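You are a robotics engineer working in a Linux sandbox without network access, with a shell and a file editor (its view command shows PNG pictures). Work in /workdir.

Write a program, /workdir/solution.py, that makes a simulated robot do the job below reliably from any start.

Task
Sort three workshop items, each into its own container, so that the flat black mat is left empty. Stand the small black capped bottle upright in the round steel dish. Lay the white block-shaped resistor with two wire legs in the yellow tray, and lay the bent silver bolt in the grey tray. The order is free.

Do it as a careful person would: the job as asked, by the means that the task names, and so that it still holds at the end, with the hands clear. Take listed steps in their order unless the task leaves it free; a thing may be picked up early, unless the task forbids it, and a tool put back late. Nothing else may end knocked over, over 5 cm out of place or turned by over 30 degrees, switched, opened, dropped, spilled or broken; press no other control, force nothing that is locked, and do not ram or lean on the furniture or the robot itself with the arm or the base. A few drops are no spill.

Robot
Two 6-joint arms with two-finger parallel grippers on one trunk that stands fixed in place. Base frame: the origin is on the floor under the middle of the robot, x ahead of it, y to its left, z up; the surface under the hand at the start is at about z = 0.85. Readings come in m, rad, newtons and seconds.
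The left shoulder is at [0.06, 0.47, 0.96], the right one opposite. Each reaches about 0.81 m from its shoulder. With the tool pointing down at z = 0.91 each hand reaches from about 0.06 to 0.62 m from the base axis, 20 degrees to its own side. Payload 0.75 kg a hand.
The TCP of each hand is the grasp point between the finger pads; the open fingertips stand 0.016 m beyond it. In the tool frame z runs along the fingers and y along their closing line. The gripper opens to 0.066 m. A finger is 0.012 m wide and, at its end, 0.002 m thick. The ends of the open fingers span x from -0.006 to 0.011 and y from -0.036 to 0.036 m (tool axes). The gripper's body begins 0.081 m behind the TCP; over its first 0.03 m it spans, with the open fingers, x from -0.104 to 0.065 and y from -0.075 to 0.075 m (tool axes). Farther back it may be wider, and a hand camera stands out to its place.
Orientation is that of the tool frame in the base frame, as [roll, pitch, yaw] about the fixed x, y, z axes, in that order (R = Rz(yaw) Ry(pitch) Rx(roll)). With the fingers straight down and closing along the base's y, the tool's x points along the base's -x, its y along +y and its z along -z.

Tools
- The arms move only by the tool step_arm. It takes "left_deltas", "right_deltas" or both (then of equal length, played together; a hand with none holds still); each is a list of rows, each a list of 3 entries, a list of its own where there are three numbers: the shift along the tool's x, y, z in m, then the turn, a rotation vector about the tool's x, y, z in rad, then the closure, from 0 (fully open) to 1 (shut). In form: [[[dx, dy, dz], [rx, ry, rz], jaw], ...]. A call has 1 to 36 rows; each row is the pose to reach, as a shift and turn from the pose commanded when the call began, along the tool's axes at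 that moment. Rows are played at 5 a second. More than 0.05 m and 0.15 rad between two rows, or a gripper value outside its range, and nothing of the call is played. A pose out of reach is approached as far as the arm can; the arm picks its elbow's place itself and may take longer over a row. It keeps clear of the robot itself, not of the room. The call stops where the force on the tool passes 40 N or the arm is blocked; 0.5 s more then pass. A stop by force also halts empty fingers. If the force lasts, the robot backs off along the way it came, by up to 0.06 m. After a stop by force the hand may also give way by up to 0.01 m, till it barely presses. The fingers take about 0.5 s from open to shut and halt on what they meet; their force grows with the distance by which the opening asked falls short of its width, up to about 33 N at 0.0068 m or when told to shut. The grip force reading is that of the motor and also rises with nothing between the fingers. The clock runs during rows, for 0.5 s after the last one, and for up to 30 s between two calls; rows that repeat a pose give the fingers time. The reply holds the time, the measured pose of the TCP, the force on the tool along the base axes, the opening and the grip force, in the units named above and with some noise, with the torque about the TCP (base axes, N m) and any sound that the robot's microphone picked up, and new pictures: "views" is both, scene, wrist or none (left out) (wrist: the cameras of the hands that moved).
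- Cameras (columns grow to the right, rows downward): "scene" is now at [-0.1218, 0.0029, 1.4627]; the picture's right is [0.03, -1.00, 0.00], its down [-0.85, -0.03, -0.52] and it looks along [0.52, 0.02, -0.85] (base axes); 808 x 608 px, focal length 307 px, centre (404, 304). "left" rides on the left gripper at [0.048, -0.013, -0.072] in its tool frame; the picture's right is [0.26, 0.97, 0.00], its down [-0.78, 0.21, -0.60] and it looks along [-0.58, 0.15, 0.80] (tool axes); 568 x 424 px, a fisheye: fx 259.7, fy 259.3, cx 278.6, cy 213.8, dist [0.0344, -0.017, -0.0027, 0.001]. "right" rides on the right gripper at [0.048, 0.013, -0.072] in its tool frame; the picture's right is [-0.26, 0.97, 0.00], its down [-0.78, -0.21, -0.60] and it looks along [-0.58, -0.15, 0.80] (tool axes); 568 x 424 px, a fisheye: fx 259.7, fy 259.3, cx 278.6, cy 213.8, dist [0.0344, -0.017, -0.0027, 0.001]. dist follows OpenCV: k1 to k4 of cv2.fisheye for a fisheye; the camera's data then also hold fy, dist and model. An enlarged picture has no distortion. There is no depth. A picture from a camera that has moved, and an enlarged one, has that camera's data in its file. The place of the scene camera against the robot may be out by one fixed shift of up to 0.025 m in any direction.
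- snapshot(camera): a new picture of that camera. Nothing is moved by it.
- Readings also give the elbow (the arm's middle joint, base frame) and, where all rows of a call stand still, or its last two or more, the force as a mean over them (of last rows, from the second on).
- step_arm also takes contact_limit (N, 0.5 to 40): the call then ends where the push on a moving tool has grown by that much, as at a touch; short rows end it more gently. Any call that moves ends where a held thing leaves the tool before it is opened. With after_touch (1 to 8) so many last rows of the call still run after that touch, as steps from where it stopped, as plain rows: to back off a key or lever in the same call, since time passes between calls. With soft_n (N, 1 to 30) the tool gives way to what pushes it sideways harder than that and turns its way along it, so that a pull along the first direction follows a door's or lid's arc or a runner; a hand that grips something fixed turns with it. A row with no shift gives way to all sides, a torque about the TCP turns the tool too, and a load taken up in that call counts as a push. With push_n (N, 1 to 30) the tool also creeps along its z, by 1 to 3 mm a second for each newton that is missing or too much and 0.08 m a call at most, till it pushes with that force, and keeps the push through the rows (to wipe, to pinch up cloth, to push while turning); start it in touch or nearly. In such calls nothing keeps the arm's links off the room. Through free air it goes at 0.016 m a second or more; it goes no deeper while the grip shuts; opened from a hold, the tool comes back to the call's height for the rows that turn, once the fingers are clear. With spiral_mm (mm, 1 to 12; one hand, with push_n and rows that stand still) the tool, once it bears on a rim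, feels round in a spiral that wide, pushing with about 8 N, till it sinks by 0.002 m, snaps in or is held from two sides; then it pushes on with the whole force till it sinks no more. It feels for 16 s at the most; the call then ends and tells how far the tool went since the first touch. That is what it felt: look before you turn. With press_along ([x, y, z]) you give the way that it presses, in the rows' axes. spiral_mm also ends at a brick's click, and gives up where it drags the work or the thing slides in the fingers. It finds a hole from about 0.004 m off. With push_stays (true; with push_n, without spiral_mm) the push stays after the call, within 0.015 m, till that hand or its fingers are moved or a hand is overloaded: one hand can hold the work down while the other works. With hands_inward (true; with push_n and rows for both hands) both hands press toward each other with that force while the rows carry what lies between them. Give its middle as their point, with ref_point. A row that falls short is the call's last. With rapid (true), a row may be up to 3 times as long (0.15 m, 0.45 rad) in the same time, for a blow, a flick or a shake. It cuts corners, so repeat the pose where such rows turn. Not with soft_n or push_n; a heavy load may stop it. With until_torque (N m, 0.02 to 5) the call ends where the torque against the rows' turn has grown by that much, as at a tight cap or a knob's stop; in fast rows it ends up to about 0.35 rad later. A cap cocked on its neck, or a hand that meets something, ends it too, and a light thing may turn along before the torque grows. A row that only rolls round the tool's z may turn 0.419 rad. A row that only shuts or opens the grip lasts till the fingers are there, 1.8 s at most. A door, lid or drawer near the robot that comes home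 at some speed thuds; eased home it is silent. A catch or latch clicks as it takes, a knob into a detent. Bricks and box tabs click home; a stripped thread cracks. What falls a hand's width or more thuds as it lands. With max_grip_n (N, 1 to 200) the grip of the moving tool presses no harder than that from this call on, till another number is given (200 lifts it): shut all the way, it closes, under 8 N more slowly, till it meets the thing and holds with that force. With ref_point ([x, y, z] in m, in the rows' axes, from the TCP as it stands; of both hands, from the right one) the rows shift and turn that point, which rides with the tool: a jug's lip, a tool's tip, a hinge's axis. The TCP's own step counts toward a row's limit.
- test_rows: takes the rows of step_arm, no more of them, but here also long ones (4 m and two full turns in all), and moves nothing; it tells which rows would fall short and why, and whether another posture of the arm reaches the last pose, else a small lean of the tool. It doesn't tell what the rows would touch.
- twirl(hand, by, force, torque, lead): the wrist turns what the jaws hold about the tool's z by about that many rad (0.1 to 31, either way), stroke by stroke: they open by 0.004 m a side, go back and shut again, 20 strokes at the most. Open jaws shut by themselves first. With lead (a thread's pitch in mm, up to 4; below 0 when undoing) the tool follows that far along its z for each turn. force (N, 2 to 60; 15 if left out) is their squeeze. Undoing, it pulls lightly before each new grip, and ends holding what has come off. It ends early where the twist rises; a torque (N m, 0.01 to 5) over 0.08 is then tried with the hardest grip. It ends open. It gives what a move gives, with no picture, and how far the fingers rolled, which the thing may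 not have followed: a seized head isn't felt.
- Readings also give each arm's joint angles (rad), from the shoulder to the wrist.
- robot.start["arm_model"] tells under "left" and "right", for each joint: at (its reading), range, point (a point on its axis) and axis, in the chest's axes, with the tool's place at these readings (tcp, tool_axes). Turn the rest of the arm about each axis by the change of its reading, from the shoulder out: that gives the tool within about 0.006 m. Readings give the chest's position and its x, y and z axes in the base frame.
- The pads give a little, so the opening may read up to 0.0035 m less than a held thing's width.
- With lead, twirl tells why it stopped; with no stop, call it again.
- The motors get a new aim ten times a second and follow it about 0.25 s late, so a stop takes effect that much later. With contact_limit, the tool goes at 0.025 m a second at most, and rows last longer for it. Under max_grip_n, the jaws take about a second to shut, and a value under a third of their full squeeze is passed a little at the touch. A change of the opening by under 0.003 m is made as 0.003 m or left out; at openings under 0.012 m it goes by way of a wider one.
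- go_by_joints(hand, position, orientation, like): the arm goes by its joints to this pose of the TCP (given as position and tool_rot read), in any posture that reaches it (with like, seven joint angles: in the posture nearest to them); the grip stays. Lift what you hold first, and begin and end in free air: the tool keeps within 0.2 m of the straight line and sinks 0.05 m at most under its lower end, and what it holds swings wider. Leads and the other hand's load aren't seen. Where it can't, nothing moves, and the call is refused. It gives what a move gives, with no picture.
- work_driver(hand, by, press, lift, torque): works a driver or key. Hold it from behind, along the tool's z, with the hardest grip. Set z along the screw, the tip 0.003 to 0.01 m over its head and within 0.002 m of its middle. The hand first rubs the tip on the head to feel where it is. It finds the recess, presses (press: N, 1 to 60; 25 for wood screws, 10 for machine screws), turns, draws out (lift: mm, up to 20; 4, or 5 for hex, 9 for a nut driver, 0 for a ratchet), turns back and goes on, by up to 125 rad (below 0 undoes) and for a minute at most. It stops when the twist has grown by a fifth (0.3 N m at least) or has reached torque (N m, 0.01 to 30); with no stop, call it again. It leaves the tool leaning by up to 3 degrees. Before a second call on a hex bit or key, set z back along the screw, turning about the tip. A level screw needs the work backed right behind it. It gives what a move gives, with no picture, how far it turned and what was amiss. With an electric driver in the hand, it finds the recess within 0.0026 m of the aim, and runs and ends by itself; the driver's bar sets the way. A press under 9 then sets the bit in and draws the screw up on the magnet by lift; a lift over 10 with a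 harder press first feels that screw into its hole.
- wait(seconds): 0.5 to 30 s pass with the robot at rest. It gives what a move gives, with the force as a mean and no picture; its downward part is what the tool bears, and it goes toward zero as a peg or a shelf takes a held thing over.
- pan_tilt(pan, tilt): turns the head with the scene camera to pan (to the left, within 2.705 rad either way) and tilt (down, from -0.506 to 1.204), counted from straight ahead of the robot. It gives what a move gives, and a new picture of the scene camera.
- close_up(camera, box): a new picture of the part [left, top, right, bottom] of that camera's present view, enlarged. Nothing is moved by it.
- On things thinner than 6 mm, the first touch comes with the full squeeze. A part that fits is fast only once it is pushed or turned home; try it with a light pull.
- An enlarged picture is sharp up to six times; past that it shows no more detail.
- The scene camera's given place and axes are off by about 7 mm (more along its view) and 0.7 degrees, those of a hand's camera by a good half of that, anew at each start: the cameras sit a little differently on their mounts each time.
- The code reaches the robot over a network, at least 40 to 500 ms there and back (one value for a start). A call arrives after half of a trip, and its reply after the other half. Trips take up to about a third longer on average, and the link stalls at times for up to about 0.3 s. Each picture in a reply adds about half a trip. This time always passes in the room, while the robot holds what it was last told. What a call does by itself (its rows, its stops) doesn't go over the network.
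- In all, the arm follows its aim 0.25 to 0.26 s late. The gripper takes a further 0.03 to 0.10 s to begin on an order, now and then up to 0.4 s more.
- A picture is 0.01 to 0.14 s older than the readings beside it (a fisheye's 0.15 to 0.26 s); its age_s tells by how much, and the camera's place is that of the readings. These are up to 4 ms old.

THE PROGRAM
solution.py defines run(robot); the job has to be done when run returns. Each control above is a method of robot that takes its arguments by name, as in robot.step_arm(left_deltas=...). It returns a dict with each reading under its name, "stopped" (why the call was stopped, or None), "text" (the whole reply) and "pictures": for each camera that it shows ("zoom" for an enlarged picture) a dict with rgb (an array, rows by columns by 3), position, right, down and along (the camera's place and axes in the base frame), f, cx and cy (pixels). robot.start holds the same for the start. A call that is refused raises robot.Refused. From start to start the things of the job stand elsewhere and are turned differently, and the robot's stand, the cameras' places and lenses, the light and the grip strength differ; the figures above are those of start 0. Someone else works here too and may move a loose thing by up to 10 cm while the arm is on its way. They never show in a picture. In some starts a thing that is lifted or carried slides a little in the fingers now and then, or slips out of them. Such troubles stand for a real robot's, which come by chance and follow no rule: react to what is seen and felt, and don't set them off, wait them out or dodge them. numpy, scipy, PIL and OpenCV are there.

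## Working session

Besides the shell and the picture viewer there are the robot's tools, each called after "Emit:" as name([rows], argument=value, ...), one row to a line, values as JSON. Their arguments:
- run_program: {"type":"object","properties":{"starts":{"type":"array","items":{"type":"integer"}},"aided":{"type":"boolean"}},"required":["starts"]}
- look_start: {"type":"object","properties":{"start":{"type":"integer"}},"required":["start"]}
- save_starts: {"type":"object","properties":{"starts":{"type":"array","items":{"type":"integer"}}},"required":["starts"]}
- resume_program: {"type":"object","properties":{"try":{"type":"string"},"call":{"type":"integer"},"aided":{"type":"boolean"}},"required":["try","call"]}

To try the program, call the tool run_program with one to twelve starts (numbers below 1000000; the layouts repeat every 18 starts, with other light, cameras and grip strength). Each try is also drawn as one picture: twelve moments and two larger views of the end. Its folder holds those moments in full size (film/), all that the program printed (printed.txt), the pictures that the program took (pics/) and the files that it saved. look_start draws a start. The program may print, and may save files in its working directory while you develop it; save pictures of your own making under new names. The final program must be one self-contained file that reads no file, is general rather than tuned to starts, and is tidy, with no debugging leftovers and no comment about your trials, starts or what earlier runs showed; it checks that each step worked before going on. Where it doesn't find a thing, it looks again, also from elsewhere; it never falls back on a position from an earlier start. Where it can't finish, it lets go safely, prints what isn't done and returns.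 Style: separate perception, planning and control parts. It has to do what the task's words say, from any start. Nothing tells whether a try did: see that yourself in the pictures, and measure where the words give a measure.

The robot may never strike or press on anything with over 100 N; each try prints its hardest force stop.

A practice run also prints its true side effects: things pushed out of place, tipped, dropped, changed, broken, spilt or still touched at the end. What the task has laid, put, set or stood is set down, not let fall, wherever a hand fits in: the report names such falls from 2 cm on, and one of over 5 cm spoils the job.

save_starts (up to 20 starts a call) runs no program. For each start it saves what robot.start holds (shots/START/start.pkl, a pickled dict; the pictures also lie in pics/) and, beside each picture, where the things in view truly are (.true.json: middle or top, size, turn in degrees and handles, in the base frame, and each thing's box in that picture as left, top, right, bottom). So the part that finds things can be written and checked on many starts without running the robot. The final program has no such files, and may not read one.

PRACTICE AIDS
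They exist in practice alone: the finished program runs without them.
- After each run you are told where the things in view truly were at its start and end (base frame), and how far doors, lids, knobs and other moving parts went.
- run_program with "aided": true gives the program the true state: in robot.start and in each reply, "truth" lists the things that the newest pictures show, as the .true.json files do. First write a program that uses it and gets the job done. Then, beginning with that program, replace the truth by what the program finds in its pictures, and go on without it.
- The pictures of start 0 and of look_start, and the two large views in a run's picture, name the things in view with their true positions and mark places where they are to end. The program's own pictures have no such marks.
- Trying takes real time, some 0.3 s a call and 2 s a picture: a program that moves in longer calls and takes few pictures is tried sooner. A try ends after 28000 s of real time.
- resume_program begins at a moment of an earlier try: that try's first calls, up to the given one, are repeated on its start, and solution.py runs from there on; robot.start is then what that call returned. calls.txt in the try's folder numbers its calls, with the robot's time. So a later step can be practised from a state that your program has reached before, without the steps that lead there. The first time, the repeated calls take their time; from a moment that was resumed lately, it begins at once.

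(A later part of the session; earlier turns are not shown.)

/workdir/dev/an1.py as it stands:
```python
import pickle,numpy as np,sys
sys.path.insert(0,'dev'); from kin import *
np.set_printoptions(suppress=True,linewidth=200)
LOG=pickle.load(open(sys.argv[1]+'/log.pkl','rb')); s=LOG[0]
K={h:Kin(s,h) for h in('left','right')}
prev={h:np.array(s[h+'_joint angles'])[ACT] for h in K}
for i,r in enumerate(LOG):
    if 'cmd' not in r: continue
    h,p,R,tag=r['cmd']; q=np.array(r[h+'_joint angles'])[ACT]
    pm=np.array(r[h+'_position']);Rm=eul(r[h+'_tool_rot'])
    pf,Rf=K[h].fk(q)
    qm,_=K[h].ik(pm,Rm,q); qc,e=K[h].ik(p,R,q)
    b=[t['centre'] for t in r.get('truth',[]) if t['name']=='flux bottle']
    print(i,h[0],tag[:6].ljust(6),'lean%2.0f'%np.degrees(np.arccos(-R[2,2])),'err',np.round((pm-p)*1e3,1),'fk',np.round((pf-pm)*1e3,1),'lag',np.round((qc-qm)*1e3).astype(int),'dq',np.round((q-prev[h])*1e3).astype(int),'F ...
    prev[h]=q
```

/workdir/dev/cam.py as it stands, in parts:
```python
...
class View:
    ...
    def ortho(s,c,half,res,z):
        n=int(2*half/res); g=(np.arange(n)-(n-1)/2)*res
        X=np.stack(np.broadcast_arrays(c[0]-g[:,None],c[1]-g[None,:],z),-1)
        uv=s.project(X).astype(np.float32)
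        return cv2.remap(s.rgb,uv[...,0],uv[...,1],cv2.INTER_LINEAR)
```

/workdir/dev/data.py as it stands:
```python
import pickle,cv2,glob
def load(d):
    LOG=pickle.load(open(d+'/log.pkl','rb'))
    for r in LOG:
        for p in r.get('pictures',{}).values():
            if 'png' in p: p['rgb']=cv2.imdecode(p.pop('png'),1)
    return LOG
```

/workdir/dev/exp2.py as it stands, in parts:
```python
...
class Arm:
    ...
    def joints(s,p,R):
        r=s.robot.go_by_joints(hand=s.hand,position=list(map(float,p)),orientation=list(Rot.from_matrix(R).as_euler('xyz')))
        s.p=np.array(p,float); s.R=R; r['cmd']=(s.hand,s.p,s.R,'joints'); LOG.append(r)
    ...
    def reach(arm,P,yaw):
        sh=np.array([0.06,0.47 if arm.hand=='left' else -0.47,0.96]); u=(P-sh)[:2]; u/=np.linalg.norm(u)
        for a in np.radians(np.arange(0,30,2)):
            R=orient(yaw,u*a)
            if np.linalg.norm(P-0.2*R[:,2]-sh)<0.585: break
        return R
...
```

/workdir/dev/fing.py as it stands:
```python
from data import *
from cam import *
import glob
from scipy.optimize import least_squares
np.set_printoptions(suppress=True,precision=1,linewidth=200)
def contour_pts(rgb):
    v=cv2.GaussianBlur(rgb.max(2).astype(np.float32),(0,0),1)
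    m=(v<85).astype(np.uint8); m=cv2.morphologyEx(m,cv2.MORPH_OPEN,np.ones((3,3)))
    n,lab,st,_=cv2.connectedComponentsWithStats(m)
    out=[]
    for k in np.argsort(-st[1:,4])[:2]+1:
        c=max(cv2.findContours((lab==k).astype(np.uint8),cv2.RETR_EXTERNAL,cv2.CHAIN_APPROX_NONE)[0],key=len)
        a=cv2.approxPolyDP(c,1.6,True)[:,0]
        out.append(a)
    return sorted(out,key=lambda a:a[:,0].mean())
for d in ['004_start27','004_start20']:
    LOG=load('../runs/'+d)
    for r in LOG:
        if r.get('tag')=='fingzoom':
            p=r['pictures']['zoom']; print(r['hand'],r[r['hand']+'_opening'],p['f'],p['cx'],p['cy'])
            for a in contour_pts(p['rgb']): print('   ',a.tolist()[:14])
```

```bash
cd /workdir; python3 dev/an1.py runs/004_start26 | sed -n '23,41p' | cut -c1-170; cd dev;  sed -i "s/,r\[r\['hand'\]+'_opening'\]//" fing.py; python3 fing.py
```

```text
29 l        lean 0 err [ 2.7 -0.3 -8. ] fk [ 0.2 -0.  -0.4] lag [ -3 -22 -11  -2   4  -1] dq [ -935  -754   548     2   209 -1934] F [ 5  1 -3]
30 r fing   lean 0 err [ 1.7 -2.6 -6.3] fk [ 0.2 -0.5 -0.3] lag [  5  -5 -13   3   4   6] dq [1084  898 -822   -4  -68 1085] F [-15 -17 -10]
32 r fing   lean 0 err [ 1.2 -2.1 -6.2] fk [ 0.3 -0.  -0.1] lag [ 4 -7 -9  2  0  4] dq [ 2  3 -6  0  4  0] F [-16 -19 -11]
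34 r over   lean 0 err [  1.  -20.5  -3.5] fk [ 0.6 -0.4  0.5] lag [  22   16  -24    2  -11 -101] dq [  99  464 -782    0  317 -434] F [-3 -4  1]
35 r scrap  lean 0 err [  0.2 -19.9 -24.9] fk [ 0.1 -0.3  0.4] lag [  21   58 -192    1   80  -99] dq [   2 -139  548    2 -371   -2] F [22 30  5]
36 r scrap  lean 0 err [ -1.2 -22.2 -19.7] fk [-0.1 -0.3 -0.5] lag [  21   41 -143    0   58  -97] dq [   0   -7  199    0 -201   -2] F [16 22  2]
37 r jit    lean 0 err [ -1.7 -21.9  -4.3] fk [ 0.  -0.3  0.1] lag [  20   98 -198    0   84  -96] dq [  -3   12 -111    0   70   -5] F [-17 -23  -4]
38 r jit    lean 0 err [ -0.8 -21.4 -24.3] fk [ 0.1 -0.4 -0.2] lag [  20   30 -137    1   55  -93] dq [ 19 -26 104   0 -40  16] F [19 26  1]
39 r jit    lean 0 err [ -2.7 -20.7  -5.4] fk [ 0.1  0.2 -0.1] lag [  17   83 -172    0   71  -99] dq [-12   0 -54   0  17 -11] F [-15 -20  -5]
40 r up     lean 0 err [ -1.6 -18.3  -4.2] fk [ 0.6 -0.7 -0.2] lag [ 16   4  -2   2 -18 -95] dq [   0  129 -619   -2  489   -2] F [-10 -14  -4]
41 r over   lean 0 err [-16.9 -10.9 -11.3] fk [ 0.4 -0.6 -0.2] lag [ -14   36  -88    0   12 -122] dq [ -91 -700 1199    2 -473  402] F [12 15  5]
42 r parts  lean 0 err [-17.3 -14.4   0.3] fk [ 0.7 -0.2  0.4] lag [  -9   65  -90    1   15 -122] dq [  -5   -2  164    0 -194    0] F [3 5 6]
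43 r parts  lean 0 err [-17.4 -15.1   2.3] fk [ 0.1 -0.3 -0.7] lag [  -8   68  -94    0   21 -122] dq [   0   60  124    0 -187   -2] F [3 2 7]
44 r jit    lean 0 err [-17.  -15.4  -9.2] fk [-0.3 -0.3 -0.8] lag [  -7   42  -95    0   29 -119] dq [ 0  0  2  2 19  0] F [ 5  6 -1]
45 r jit    lean 0 err [-17.9 -17.5  -9.8] fk [-0.5  0.1 -0.4] lag [  -6   44 -102   -1   27 -117] dq [14  0 -7  0 11 12] F [-5 -7 -6]
46 r jit    lean 0 err [-20.  -17.5  -3.2] fk [-0.2  0.   0.2] lag [  -9   65 -109    0   27 -122] dq [-11  10 -23   0   0  -8] F [-11 -12  -1]
47 r up     lean 0 err [-16.9 -14.  -15.7] fk [ 0.3 -0.  -0.2] lag [  -8   37 -105   -2   19 -121] dq [  -3  -68 -245    0  344   -2] F [-1  0 -9]
48 r over   lean28 err [ 15.5 -18.1  -8.5] fk [ 0.5 -0.6 -0.2] lag [  21   67 -149   44   60  -95] dq [  230   705 -1132   -44   -89  1607] F [-12 -23  -8]
49 r bent b lean28 err [ 16.1 -17.8 -32.1] fk [ 0.4 -0.4 -0.2] lag [  21    5  -99   47   32 -104] dq [   0  -45  291   -3 -206   11] F [18 35  5]
left 481.8 280.2 345.8
    [[0, 168], [0, 192], [5, 192], [13, 199], [15, 204], [21, 205], [28, 214], [0, 219], [1, 468], [111, 256], [113, 211], [108, 209], [81, 209], [72, 202]]
    [[432, 288], [414, 326], [450, 510], [444, 511], [426, 506], [379, 500], [372, 503], [370, 508], [364, 510], [358, 516], [360, 524], [352, 529], [354, 541], [357, 543]]
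left 481.8 280.2 345.8
    [[231, 239], [221, 238], [0, 299], [0, 567], [131, 566], [221, 285]]
    [[330, 263], [316, 301], [330, 525], [333, 538], [333, 567], [462, 567], [449, 531], [457, 530], [466, 535], [466, 529], [476, 533], [471, 544], [471, 554], [473, 554]]
right 481.8 280.2 345.8
    [[104, 292], [96, 293], [0, 345], [0, 456], [2, 456], [2, 449], [25, 425], [29, 426], [0, 475], [0, 567], [75, 567], [74, 563], [76, 561], [79, 564]]
    [[445, 208], [444, 234], [447, 259], [523, 401], [524, 407], [508, 425], [507, 435], [512, 441], [517, 442], [516, 428], [521, 419], [529, 414], [547, 446], [547, 453]]
right 481.8 280.2 345.8
    [[214, 266], [206, 267], [0, 396], [0, 567], [50, 567], [56, 563], [60, 567], [209, 567], [214, 534], [219, 537], [219, 540], [228, 538], [235, 540], [234, 544]]
    [[319, 239], [320, 250], [342, 287], [351, 307], [351, 312], [354, 314], [352, 320], [355, 325], [354, 332], [357, 334], [355, 341], [344, 322], [342, 324], [376, 438]]
left 481.8 280.2 345.8
    [[121, 198], [77, 211], [51, 210], [9, 200], [0, 201], [0, 471], [119, 249], [123, 220], [123, 199]]
    [[451, 281], [431, 317], [431, 324], [460, 459], [465, 492], [457, 508], [447, 520], [440, 523], [441, 527], [433, 540], [430, 550], [430, 558], [432, 558], [437, 539]]
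left 481.8 280.2 345.8
    [[244, 228], [237, 227], [0, 283], [0, 567], [139, 567], [171, 474], [192, 404], [198, 389], [203, 383], [202, 372], [232, 276], [230, 269], [233, 268], [234, 253]]
    [[345, 255], [330, 295], [344, 494], [342, 499], [329, 502], [324, 509], [312, 518], [316, 528], [307, 532], [308, 538], [311, 540], [310, 547], [315, 550], [318, 544]]
right 481.8 280.2 345.8
    [[0, 363], [0, 475], [33, 440], [38, 439], [0, 506], [0, 567], [127, 567], [136, 563], [137, 567], [184, 567], [178, 555], [180, 550], [194, 546], [200, 540]]
    [[438, 222], [441, 268], [506, 396], [502, 400], [483, 399], [485, 415], [471, 417], [459, 425], [457, 429], [464, 434], [471, 431], [477, 421], [485, 420], [490, 434]]
right 481.8 280.2 345.8
    [[216, 276], [198, 285], [0, 418], [0, 567], [214, 567], [217, 540], [228, 536], [233, 538], [235, 546], [242, 551], [246, 550], [248, 552], [244, 554], [244, 564]]
    [[317, 250], [327, 294], [360, 399], [359, 411], [363, 412], [362, 421], [367, 425], [371, 435], [368, 441], [372, 443], [384, 478], [383, 482], [381, 480], [374, 482]]
```

```bash
cd /workdir/dev; python3 - <<'E'
from data import *
from cam import *
import json
from PIL import Image
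np.set_printoptions(suppress=True,precision=2,linewidth=200)
def stat(px):
    px=px.reshape(-1,3).astype(float); r,g,b=px.T
    return np.median(px,0).astype(int), np.median((r-b)/(r+1)), np.median((g-b)/np.maximum(r-b,5))
for i in range(18):
    s=pickle.load(open(f'../shots/{i}/start.pkl','rb')); v=View(s['pictures']['scene'])
    T={t['name']:np.array(t.get('centre',t.get('top',[0,0,0]))) for c in('scene','left','right') for t in json.load(open(f'../shots/{i}/pics/000_{c}.true.json'))['things']}
    M=T['flux bottle']-[0.04,0.03,0]
    o=''
    for n,c,h,z in(('mat',M,0.03,0.859),('grey',T['scrap tray'],0.015,0.87),('yel',T['parts tray'],0.02,0.87),('dish',T['dish'],0.04,0.89),('wood',M+[0.03,0.12,0],0.02,0.85),('glare',M+[-0.12,0,0],0.02,0.85)):
        a,b,c=stat(v.ortho(c,h,0.002,z)); o+=f' {n}{a} {b:.2f}'+(f' {c:.2f}' if n in('yel','wood') else '')
    print(i,o)
W=[]
for d in sorted(glob.glob('../runs/004*'))[:6]:
    LOG=load(d); t=[r['pictures']['zoom']['rgb'] for r in LOG if r.get('tag')=='tile']
    W.append(cv2.resize(np.hstack(t),None,fx=0.35,fy=0.35,interpolation=cv2.INTER_AREA))
Image.fromarray(np.vstack([np.hstack(W[i:i+2]) for i in(0,2,4)])).save('/tmp/a.png')
E
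```

```text
0  mat[108 105 100] 0.07 grey[237 227 217] 0.08 yel[252 207 129] 0.48 0.64 dish[228 212 192] 0.16 wood[246 166 110] 0.55 0.41 glare[212 158 135] 0.36
1  mat[116 113 112] 0.03 grey[224 223 222] 0.01 yel[244 208 130] 0.44 0.67 dish[239 234 225] 0.06 wood[240 163 120] 0.49 0.37 glare[199 137 111] 0.43
2  mat[124 116 112] 0.10 grey[238 226 220] 0.08 yel[247 203 138] 0.44 0.60 dish[245 233 224] 0.08 wood[236 159 120] 0.50 0.36 glare[205 130  97] 0.52
3  mat[95 91 85] 0.10 grey[181 176 168] 0.07 yel[228 185  98] 0.57 0.66 dish[216 201 180] 0.16 wood[218 141  89] 0.59 0.40 glare[177 128 106] 0.40
4  mat[116 114 105] 0.09 grey[244 246 238] 0.02 yel[252 218 138] 0.45 0.69 dish[244 239 218] 0.10 wood[249 169 111] 0.55 0.42 glare[206 136  93] 0.54
5  mat[126 127 124] 0.02 grey[254 255 254] 0.00 yel[254 238 156] 0.38 0.83 dish[254 254 245] 0.04 wood[254 190 134] 0.47 0.47 glare[217 156 125] 0.42
6  mat[121 110 104] 0.14 grey[225 211 202] 0.10 yel[232 192 131] 0.42 0.60 dish[227 209 191] 0.15 wood[230 149 106] 0.53 0.35 glare[214 138 103] 0.52
7  mat[129 119 114] 0.12 grey[245 232 224] 0.08 yel[200 166 106] 0.47 0.60 dish[245 224 204] 0.17 wood[252 171 126] 0.49 0.35 glare[236 176 154] 0.35
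8  mat[93 90 88] 0.06 grey[238 234 232] 0.03 yel[254 206  97] 0.61 0.70 dish[214 203 189] 0.11 wood[220 140  79] 0.64 0.42 glare[182 125  99] 0.46
9  mat[131 130 132] 0.00 grey[250 249 251] 0.00 yel[255 225 149] 0.40 0.72 dish[255 254 248] 0.02 wood[251 178 132] 0.47 0.42 glare[231 168 146] 0.36
10  mat[115 107  99] 0.14 grey[238 227 214] 0.10 yel[250 209 136] 0.45 0.63 dish[246 229 207] 0.16 wood[246 164 113] 0.54 0.39 glare[188 118  82] 0.56
11  mat[99 93 88] 0.12 grey[204 198 193] 0.05 yel[227 188 118] 0.47 0.64 dish[221 209 195] 0.11 wood[220 143  98] 0.56 0.37 glare[173 110  79] 0.54
12  mat[111 108 103] 0.07 grey[242 238 231] 0.04 yel[254 219 146] 0.42 0.67 dish[255 251 240] 0.05 wood[203 180 160] 0.15 0.61 glare[188 128  98] 0.47
13  mat[120 123 127] -0.06 grey[201 211 219] -0.09 yel[247 212 110] 0.52 0.74 dish[254 255 255] 0.00 wood[221 175 150] 0.22 0.45 glare[194 133 105] 0.45
14  mat[107 107 101] 0.05 grey[233 230 218] 0.06 yel[246 208 129] 0.47 0.67 dish[236 224 200] 0.15 wood[240 161 107] 0.55 0.41 glare[180 127 101] 0.43
15  mat[117 106  98] 0.17 grey[235 214 200] 0.15 yel[249 201 132] 0.46 0.59 dish[249 229 211] 0.15 wood[238 160 115] 0.53 0.37 glare[207 130  98] 0.52
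16  mat[97 95 96] 0.01 grey[194 192 196] -0.01 yel[235 192  90] 0.61 0.68 dish[208 202 194] 0.07 wood[223 144  94] 0.57 0.39 glare[168 104  77] 0.53
17  mat[124 111 101] 0.18 grey[243 220 201] 0.17 yel[253 204 132] 0.47 0.58 dish[254 227 200] 0.21 wood[253 169 120] 0.52 0.37 glare[205 122  83] 0.59
```

View /tmp/a.png

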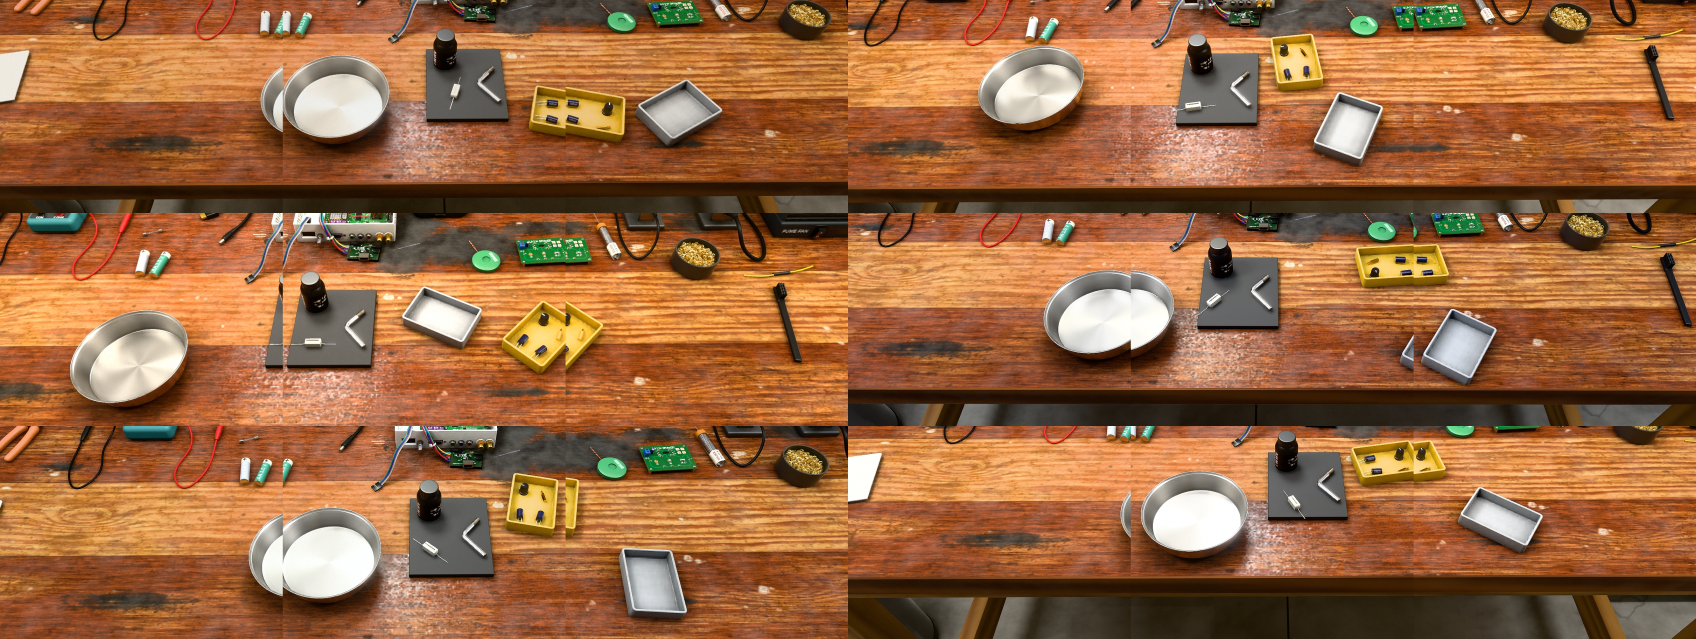

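```bash
mkdir -p /workdir/src; cd /workdir/src; cat > p0_head.py <<'E'
"""Clear the black mat: bottle into the steel dish, resistor into the yellow tray, bolt into the grey tray.

Perception  The head camera maps the bench from above and finds things by their outlines. Each hand
            picture is matched to the wood grain of that map, which tells where the fingers truly are.
Planning    Chooses the hand, the grasp and the way of setting down within the arms' reach.
Control     Moves the arms, making up for the friction of their joints.
Task        Pick, carry, set down and check, with a fresh look before every step.

Lengths are in metres, angles in radians. Unless said otherwise, places are in the frame of the map.
"""
import copy
import itertools
from dataclasses import dataclass, replace

import cv2
import numpy as np
from scipy.optimize import least_squares
from scipy.spatial.transform import Rotation

BENCH_Z = 0.85
UP = np.array([0.0, 0.0, 1.0])
TOOL_DOWN = np.diag([-1.0, 1.0, -1.0])
TIP_BEYOND_TCP = 0.016
FULL_OPENING = 0.066


def turn(vector):
    return Rotation.from_rotvec(vector).as_matrix()


def turn_vector(matrix):
    return Rotation.from_matrix(matrix).as_rotvec()


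def yawed(angle):
    return turn(angle * UP)


def wrap(angle, period=2 * np.pi):
    return (angle + period / 2) % period - period / 2


def ramp(values, zero, one):
    return np.clip((values - zero) / (one - zero), 0, 1).astype(np.float32)


def length(vector):
    return float(np.linalg.norm(vector))


@dataclass
class Pose:
    """A frame: its origin p and its axes as the columns of R."""
    p: np.ndarray
    R: np.ndarray

    @staticmethod
    def flat(x, y, z, yaw=0.0):
        return Pose(np.array([x, y, z], float), yawed(yaw))

    @property
    def yaw(self):
        return float(np.arctan2(self.R[1, 0], self.R[0, 0]))

    def __matmul__(self, other):
        return Pose(self.p + self.R @ other.p, self.R @ other.R)

    def inverse(self):
        return Pose(-self.R.T @ self.p, self.R.T)

    def apply(self, points):
        return np.asarray(points) @ self.R.T + self.p

    def shifted(self, shift):
        return Pose(self.p + shift, self.R)

    def nudged(self, step):
        """Shifted by step[:3] and turned about its own origin by step[3:], both in outer axes."""
        return Pose(self.p + step[:3], turn(step[3:]) @ self.R)

    def toward(self, other, share):
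        return self.nudged(share * np.r_[other.p - self.p, turn_vector(other.R @ self.R.T)])


E
cat > p1_cam.py <<'E'
# ---------------------------------------------------------------------------------------------------
# Perception: cameras and colours
# ---------------------------------------------------------------------------------------------------

class Grid:
    """A square-pixel raster on a level plane; rows run along x, columns along y."""

    def __init__(self, centre, half, pitch, z):
        self.count = 2 * np.ceil(np.broadcast_to(half, 2) / pitch).astype(int) + 1
        self.origin = np.asarray(centre[:2], float) - (self.count // 2) * pitch
        self.pitch, self.z = pitch, z

    def points(self):
        rows, columns = np.indices(self.count)
        return self.to_world(np.stack([columns, rows], -1))

    def to_world(self, pixels):
        xy = self.origin + np.asarray(pixels)[..., ::-1] * self.pitch
        return np.concatenate([xy, np.full_like(xy[..., :1], self.z)], -1)

    def to_pixels(self, points):
        return ((np.asarray(points)[..., :2] - self.origin) / self.pitch)[..., ::-1]


class View:
    """A picture with its camera model (pinhole or fisheye) and a mask of the pixels that show the room."""

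    def __init__(self, picture):
        self.rgb = picture["rgb"]
        axes = np.array([picture["right"], picture["down"], picture["along"]]).T
        self.pose = Pose(np.array(picture["position"], float), Rotation.from_matrix(axes).as_matrix())
        self.focal = np.array([picture["f"], picture.get("fy", picture["f"])], float)
        self.centre = np.array([picture["cx"], picture["cy"]], float)
        self.fisheye = picture.get("dist")
        self.clear = np.ones(self.rgb.shape[:2], np.uint8)

    def at(self, pose):
        other = copy.copy(self)
        other.pose = pose
        return other

    def _stretch(self, angle):
        return np.polyval([*self.fisheye[::-1], 1.0], angle * angle)

    def project(self, points):
        local = (np.asarray(points) - self.pose.p) @ self.pose.R
        if self.fisheye is None:
            return local[..., :2] / np.maximum(local[..., 2:], 1e-6) * self.focal + self.centre
        off_axis = np.maximum(np.linalg.norm(local[..., :2], axis=-1, keepdims=True), 1e-9)
        angle = np.minimum(np.arctan2(off_axis, local[..., 2:]), 1.6)
        return local[..., :2] / off_axis * angle * self._stretch(angle) * self.focal + self.centre

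    def onto_plane(self, points, z):
        """Where the points appear on the level plane at height z, seen from this camera."""
        rays = np.asarray(points) - self.pose.p
        return self.pose.p + rays * ((z - self.pose.p[2]) / np.minimum(rays[..., 2:], -1e-3))

    def from_above(self, grid):
        """The picture laid onto the grid, and the mask of what it shows there."""
        points = grid.points()
        pixels = self.project(points).astype(np.float32)
        middle = points[len(points) // 2, points.shape[1] // 2]
        blur = 0.4 * grid.pitch * self.focal[0] / length(middle - self.pose.p)
        source = cv2.GaussianBlur(self.rgb, (0, 0), blur) if blur > 0.6 else self.rgb
        return (cv2.remap(source, pixels, None, cv2.INTER_LINEAR).astype(np.float32),
                cv2.remap(self.clear, pixels, None, cv2.INTER_NEAREST).astype(np.float32))


def stitch(views):
    """One wide view out of equally enlarged parts of the same camera's picture."""
    whole = copy.copy(views[0])
    whole.centre = np.max([view.centre for view in views], axis=0)
    size = np.max([whole.centre - view.centre + view.rgb.shape[1::-1] for view in views], axis=0).astype(int)
    total, weight = np.zeros((size[1], size[0], 3), np.float32), np.zeros((size[1], size[0]), np.float32)
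    for view in views:
        scale = whole.focal / view.focal
        warp = np.c_[np.diag(scale), whole.centre - scale * view.centre]
        inward = cv2.distanceTransform(np.pad(view.clear, 1), cv2.DIST_L1, 3)[1:-1, 1:-1] - 0.99
        share = cv2.warpAffine(inward, warp, tuple(size)) ** 2
        total += share[..., None] * cv2.warpAffine(view.rgb, warp, tuple(size), flags=cv2.INTER_CUBIC,
                                                   borderMode=cv2.BORDER_REPLICATE)
        weight += share
    whole.rgb = np.rint(total / np.maximum(weight, 1e-9)[..., None]).astype(np.uint8)
    whole.clear = (weight > 0).astype(np.uint8)
    return whole


def warmth(rgb):
    return (rgb[..., 0] - rgb[..., 2]) / (rgb.max(-1) + 12)


def hue(rgb):
    """0 for red, 1 for yellow."""
    return (rgb[..., 1] - rgb[..., 2]) / np.maximum(rgb[..., 0] - rgb[..., 2], 8)


def neutral(rgb):
    return ramp((rgb.max(-1) - rgb.min(-1)) / (rgb.max(-1) + 12), 0.33, 0.2)


def dark_neutral(rgb):
    return neutral(rgb) * ramp(rgb[..., 1], 175, 145)


def light_neutral(rgb):
    return neutral(rgb) * ramp(rgb[..., 1], 40, 110)


def yellow(rgb):
    return ramp(hue(rgb), 0.52, 0.64) * ramp(warmth(rgb), 0.2, 0.33)


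def wood(rgb):
    return (warmth(rgb) > 0.25) & (hue(rgb) < 0.62) & (rgb[..., 0] > 70)


def white(rgb):
    return ramp(rgb.min(-1), 90, 230)


def black(rgb):
    return ramp(rgb.max(-1), 75, 35)


E
cat > p2_shape.py <<'E'
# ---------------------------------------------------------------------------------------------------
# Perception: finding things by their outlines
# ---------------------------------------------------------------------------------------------------

def block(size_x, size_y, bottom, top, corner=0.0):
    """Corner points of an upright block whose upright edges are rounded."""
    angles = np.linspace(0, 2 * np.pi, 24, endpoint=False) + np.pi / 24
    round_ = np.c_[np.cos(angles), np.sin(angles)]
    ring = np.sign(round_) * (np.array([size_x, size_y]) / 2 - corner) + corner * round_
    return np.vstack([np.c_[ring, np.full(len(ring), z)] for z in (bottom, top)])


def rod(start, end, radius, end_radius=None):
    """Points on the two rims of a round rod."""
    start, end = np.array(start, float), np.array(end, float)
    across = np.linalg.svd([end - start])[2][1:]
    angles = np.linspace(0, 2 * np.pi, 20, endpoint=False)
    ring = np.c_[np.cos(angles), np.sin(angles)] @ across
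    return np.vstack([start + radius * ring, end + (end_radius or radius) * ring])


@dataclass(eq=False)
class Shape:
    """A thing at rest, as convex parts in a frame whose origin lies on its support."""
    parts: list
    colour: object      # picture -> 0..1, high on the thing and low around it
    period: float       # turn after which it looks the same; 0 for a round thing
    border: float       # width of the surroundings that it is compared with

    @property
    def height(self):
        return max(part[:, 2].max() for part in self.parts)

    @property
    def radius(self):
        return max(np.linalg.norm(part[:, :2], axis=1).max() for part in self.parts)


@dataclass
class Sighting:
    shape: Shape
    pose: Pose
    score: float


MAT_SIZE = np.array([0.14, 0.118, 0.009])
TRAY_SIZE = np.array([0.1, 0.07, 0.02])
TRAY_INSIDE = np.array([0.092, 0.062])
TRAY_FLOOR = 0.002
DISH_RADIUS, DISH_HEIGHT, DISH_FLOOR, DISH_FLOOR_RADIUS = 0.074, 0.042, 0.004, 0.06

MAT = Shape([block(*MAT_SIZE[:2], 0, MAT_SIZE[2])], dark_neutral, np.pi, 0.012)
YELLOW_TRAY = Shape([block(*TRAY_SIZE[:2], 0, TRAY_SIZE[2], 0.005)], yellow, np.pi, 0.008)
GREY_TRAY = replace(YELLOW_TRAY, colour=light_neutral)
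DISH = Shape([rod((0, 0, DISH_HEIGHT - 0.002), (0, 0, DISH_HEIGHT), DISH_RADIUS)], light_neutral, 0, 0.01)

BOTTLE_RADIUS, BOTTLE_HEIGHT = 0.018, 0.059
BOTTLE_BODY = np.vstack([rod((0, 0, 0.001), (0, 0, 0.035), BOTTLE_RADIUS), rod((0, 0, 0), (0, 0, 0.043), 0.013)])
BOTTLE_CAP = rod((0, 0, 0.043), (0, 0, BOTTLE_HEIGHT), 0.0137)
STANDING_BOTTLE = Shape([BOTTLE_BODY, BOTTLE_CAP], black, 0, 0.005)

RESISTOR_BODY = np.array([0.022, 0.009, 0.009])
RESISTOR = Shape([block(*RESISTOR_BODY[:2], 0, RESISTOR_BODY[2]),
                  rod((-0.0325, 0, 0.0045), (0.0325, 0, 0.0045), 0.0006)], white, np.pi, 0.004)

BOLT_RADIUS = 0.004
BOLT_CORNERS = np.array([[-0.035, -0.013, 0.004], [0.0, 0.016, 0.004], [0.035, -0.013, 0.004]])
BOLT = Shape([rod(a, b, BOLT_RADIUS) for a, b in itertools.pairwise(BOLT_CORNERS)], white, 2 * np.pi, 0.004)


def silhouette(view, shape, pose, grid):
    """The thing as this view would show it when laid onto the grid, from 0 to 1."""
    fine = 3
    mask = np.zeros(grid.count * fine, np.uint8)
    for part in shape.parts:
        pixels = (grid.to_pixels(view.onto_plane(pose.apply(part), grid.z)) + 0.5) * fine - 0.5
        cv2.fillConvexPoly(mask, cv2.convexHull(np.rint(pixels * 16).astype(np.int32)), 255, shift=4)
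    return cv2.resize(mask, tuple(grid.count[::-1]), interpolation=cv2.INTER_AREA).astype(np.float32) / 255


def grow(mask, pixels):
    size = 2 * max(1, round(pixels)) + 1
    return cv2.dilate(mask, cv2.getStructuringElement(cv2.MORPH_ELLIPSE, (size, size)))


def peak_offset(before, middle, after):
    """Where a parabola through three neighbouring values has its top, from the middle one."""
    return np.clip(0.5 * (after - before) / np.maximum(2 * middle - before - after, 1e-9), -0.5, 0.5)


def match_outline(view, shape, centre, half, yaws, pitch):
    """The best places for the shape within half of the centre: its colour inside less its colour around it."""
    z = centre[2] + shape.height / 2
    corners = np.vstack([view.onto_plane(Pose.flat(*centre, yaw).apply(np.vstack(shape.parts)), z) for yaw in yaws])
    stencil = Grid(centre, np.minimum(np.abs(corners - centre)[:, :2].max(0), 0.15) + shape.border, pitch, z)
    search = Grid(centre, half, pitch, centre[2])
    rgb, clear = view.from_above(Grid(centre, (search.count // 2 + stencil.count // 2 - 0.5) * pitch, pitch, z))
    colour = shape.colour(rgb) * clear

    def mean_under(mask):
        seen = cv2.matchTemplate(clear, mask, cv2.TM_CCORR) / mask.sum()
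        return cv2.matchTemplate(colour, mask, cv2.TM_CCORR) / mask.sum() / np.maximum(seen, 0.3), seen

    scores = []
    for yaw in yaws:
        inside = silhouette(view, shape, Pose.flat(*centre, yaw), stencil)
        around = grow(inside, shape.border / pitch) - inside
        (within, seen), (without, seen_around) = mean_under(inside), mean_under(around)
        scores.append((within - without) * ramp(np.minimum(seen, seen_around), 0.3, 0.6))
    scores = np.array(scores)
    padded = np.pad(scores, 1, mode="reflect" if min(scores.shape) > 1 else "edge")
    while scores.max() > 0:
        index = np.array(np.unravel_index(scores.argmax(), scores.shape))
        exact = index + [peak_offset(*(padded[tuple(index + 1 + k * axis)] for k in (-1, 0, 1)))
                         for axis in np.eye(3, dtype=int)]
        yaw = np.interp(exact[0], np.arange(len(yaws)), yaws)
        yield Sighting(shape, Pose.flat(*search.to_world(exact[:0:-1]), yaw), float(scores.max()))
        apart = np.linalg.norm(search.points() - search.to_world(index[:0:-1]), axis=-1)
        scores[:, apart < 0.7 * shape.radius] = 0


def sharpen(view, sighting):
    """The same thing, placed as exactly as the view allows."""
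    shape = sighting.shape
    pitch = np.clip(shape.radius / 90, 0.0005, 0.001)
    for half, step in ((0.012, 0.05), (0.004, 0.015)):
        yaws = sighting.pose.yaw + step * np.arange(-3, 4) if shape.period else [0.0]
        sighting = next(match_outline(view, shape, sighting.pose.p, half, yaws, pitch), replace(sighting, score=0.0))
    return sighting


def find(view, shape, centre, half, tries=3):
    """The best sighting of the shape, resting at the centre's height and within half of it."""
    centre = np.asarray(centre, float)
    yaws = np.arange(0, shape.period, 0.13) if shape.period else [0.0]
    rough = match_outline(view, shape, centre, half, yaws, np.clip(shape.radius / 24, 0.0012, 0.004))
    return max((sharpen(view, sighting) for sighting in itertools.islice(rough, tries)),
               key=lambda sighting: sighting.score, default=Sighting(shape, Pose.flat(*centre), 0.0))


E
cd /workdir/dev; cat > lib.py <<'E'
import glob,sys,types
_src=''.join(open(f).read() for f in sorted(glob.glob('/workdir/src/p*.py')))
open('/tmp/sol_mod.py','w').write(_src)
sys.path.insert(0,'/tmp'); sys.dont_write_bytecode=True
from sol_mod import *
from data import load
import pickle,time
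from PIL import Image
np.set_printoptions(suppress=True,precision=2,linewidth=200)
def truth(LOG):
    T={}
    for r in LOG[:12]:
        for t in r.get('truth',[]):
            if 'centre' in t or t['name'] not in T: T[t['name']]=t
    return T
def tpos(t): return np.array(t.get('centre',t.get('top')))
def draw(img,view,s,col=(0,255,0),scale=1,off=(0,0)):
    for part in s.shape.parts:
        px=(view.project(s.pose.apply(part))+0.5-off)*scale-0.5
        cv2.polylines(img,[cv2.convexHull(np.rint(px*16).astype(np.int32))],True,col,1,cv2.LINE_AA,shift=4)
def crop(view,sights,c,w,h,scale):
    u=view.project(c); x0,y0=int(u[0]-w/2),int(u[1]-h/2)
    im=np.array(Image.fromarray(view.rgb).crop((x0,y0,x0+w,y0+h)).resize((int(w*scale),int(h*scale)),Image.BICUBIC))
    for s in sights: draw(im,view,s,scale=scale,off=(x0,y0))
    return im
def sheet(ims,cols,path='/tmp/a.png'):
    h=max(i.shape[0] for i in ims); w=max(i.shape[1] for i in ims)
    W=np.zeros((h*((len(ims)+cols-1)//cols),w*cols,3),np.uint8)
    for k,i in enumerate(ims):
        if i.ndim==2: i=np.dstack([i]*3)
        W[(k//cols)*h:(k//cols)*h+i.shape[0],(k%cols)*w:(k%cols)*w+i.shape[1]]=i
    Image.fromarray(W).save(path)
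E
cat > t1.py <<'E'
from lib import *
ims=[]
for d in sorted(glob.glob('../runs/004*')):
    LOG=load(d); T=truth(LOG); t0=time.time()
    v=stitch([View(r['pictures']['zoom']) for r in LOG if r.get('tag')=='tile'])
    o=d[-7:]; S=[]
    for n,sh in(('new carbon filter',MAT),('dish',DISH),('parts tray',YELLOW_TRAY),('scrap tray',GREY_TRAY)):
        s=find(v,sh,(0.38,0,0.85),(0.22,0.55)); S.append(s)
        o+=f" | {s.score:.2f} {((s.pose.p-tpos(T[n]))[:2]*1e3).round(1)} {np.degrees(wrap(s.pose.yaw-np.radians(T[n]['yaw']),np.pi/2)):.1f}"
    c=S[0].pose.p+[0,0,0.009]
    for n,sh in(('flux bottle',STANDING_BOTTLE),('power resistor',RESISTOR),('bent bolt',BOLT)):
        s=find(v,sh,c,0.09); S.append(s)
        o+=f" | {s.score:.2f} {((s.pose.p-tpos(T[n]))[:2]*1e3).round(1)} {np.degrees(wrap(s.pose.yaw-np.radians(T[n]['yaw']),np.pi/2)):.1f}"
    print(o,'%.1fs'%(time.time()-t0))
    if len(ims)<6: ims+=[crop(v,S,c+[0.01,0,0.01],280,260,2),crop(v,S,S[1].pose.p+[0,0,.02],373,346,1.5),crop(v,S,S[3].pose.p,280,260,2)]
sheet(ims,3)
E
python3 t1.py
```

```text
start20 | 0.80 [ 18.3 -11.8] 0.2 | 0.65 [13.2 -3.8] -40.0 | 0.83 [ 13.4 -15.8] 0.8 | 0.84 [ 15.8 -19.9] -0.2 | 0.59 [ -0.8 -13.6] 0.0 | 0.62 [ 14.5 -11.4] 1.6 | 0.39 [ 19.6 -12.6] 0.6 1.6s
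start21 | 0.80 [  8.2 -16.5] -0.7 | 0.91 [  2.5 -14.9] -2.0 | 0.87 [  5.6 -17.8] 0.3 | 0.84 [  5.8 -18.7] -0.2 | 0.65 [ -7.  -19.8] 0.0 | 0.40 [139.4 -10.9] 22.4 | 0.44 [ 10.8 -15.4] 0.4 1.6s
start26 | 0.80 [  7.5 -14.3] -0.1 | 0.87 [  2.5 -12.3] -9.0 | 0.88 [  5.4 -17.3] -0.4 | 0.82 [  5.4 -15.6] -0.0 | 0.64 [ -6.7 -18.7] 0.0 | 0.45 [  4.3 -14. ] -7.1 | 0.47 [ 10.2 -13.3] 0.5 1.6s
start27 | 0.80 [26.9  2.1] -0.8 | 0.65 [23.3 10.4] -14.0 | 0.81 [23.8 -3. ] -0.0 | 0.84 [20.8 -4.8] -0.6 | 0.63 [12.3 -0.9] 0.0 | 0.50 [23.7  3.8] 6.4 | 0.44 [29.   2.6] 0.6 1.6s
start30 | 0.83 [14.4 13. ] 0.5 | 0.65 [10.8 18.2] 3.0 | 0.76 [15.4 10.8] 2.4 | 0.61 [8.5 7.9] -6.5 | 0.60 [-2.6 10.5] 0.0 | 0.52 [11.7 13.1] -6.2 | 0.42 [17.4 12.4] 0.8 1.6s
start33 | 0.75 [18.3 -4.1] 1.8 | 0.55 [16.2  7.5] 5.0 | 0.54 [ 31.  -23.8] 1.1 | 0.77 [ 16.3 -13.3] 0.7 | 0.61 [ 2.4 -5.5] 0.0 | 0.57 [16. -3.] -3.3 | 0.42 [21.7 -5.3] 0.5 1.6s
start35 | 0.81 [ 26.2 -19.9] 0.7 | 0.63 [18.6 -9.1] 34.0 | 0.54 [  7.8 -29.4] 5.1 | 0.80 [ 24.  -30.1] 1.6 | 0.62 [ 16.7 -20.6] 0.0 | 0.43 [ 24.2 -19.2] 10.6 | 0.46 [ 28.9 -21. ] 0.2 1.6s
```

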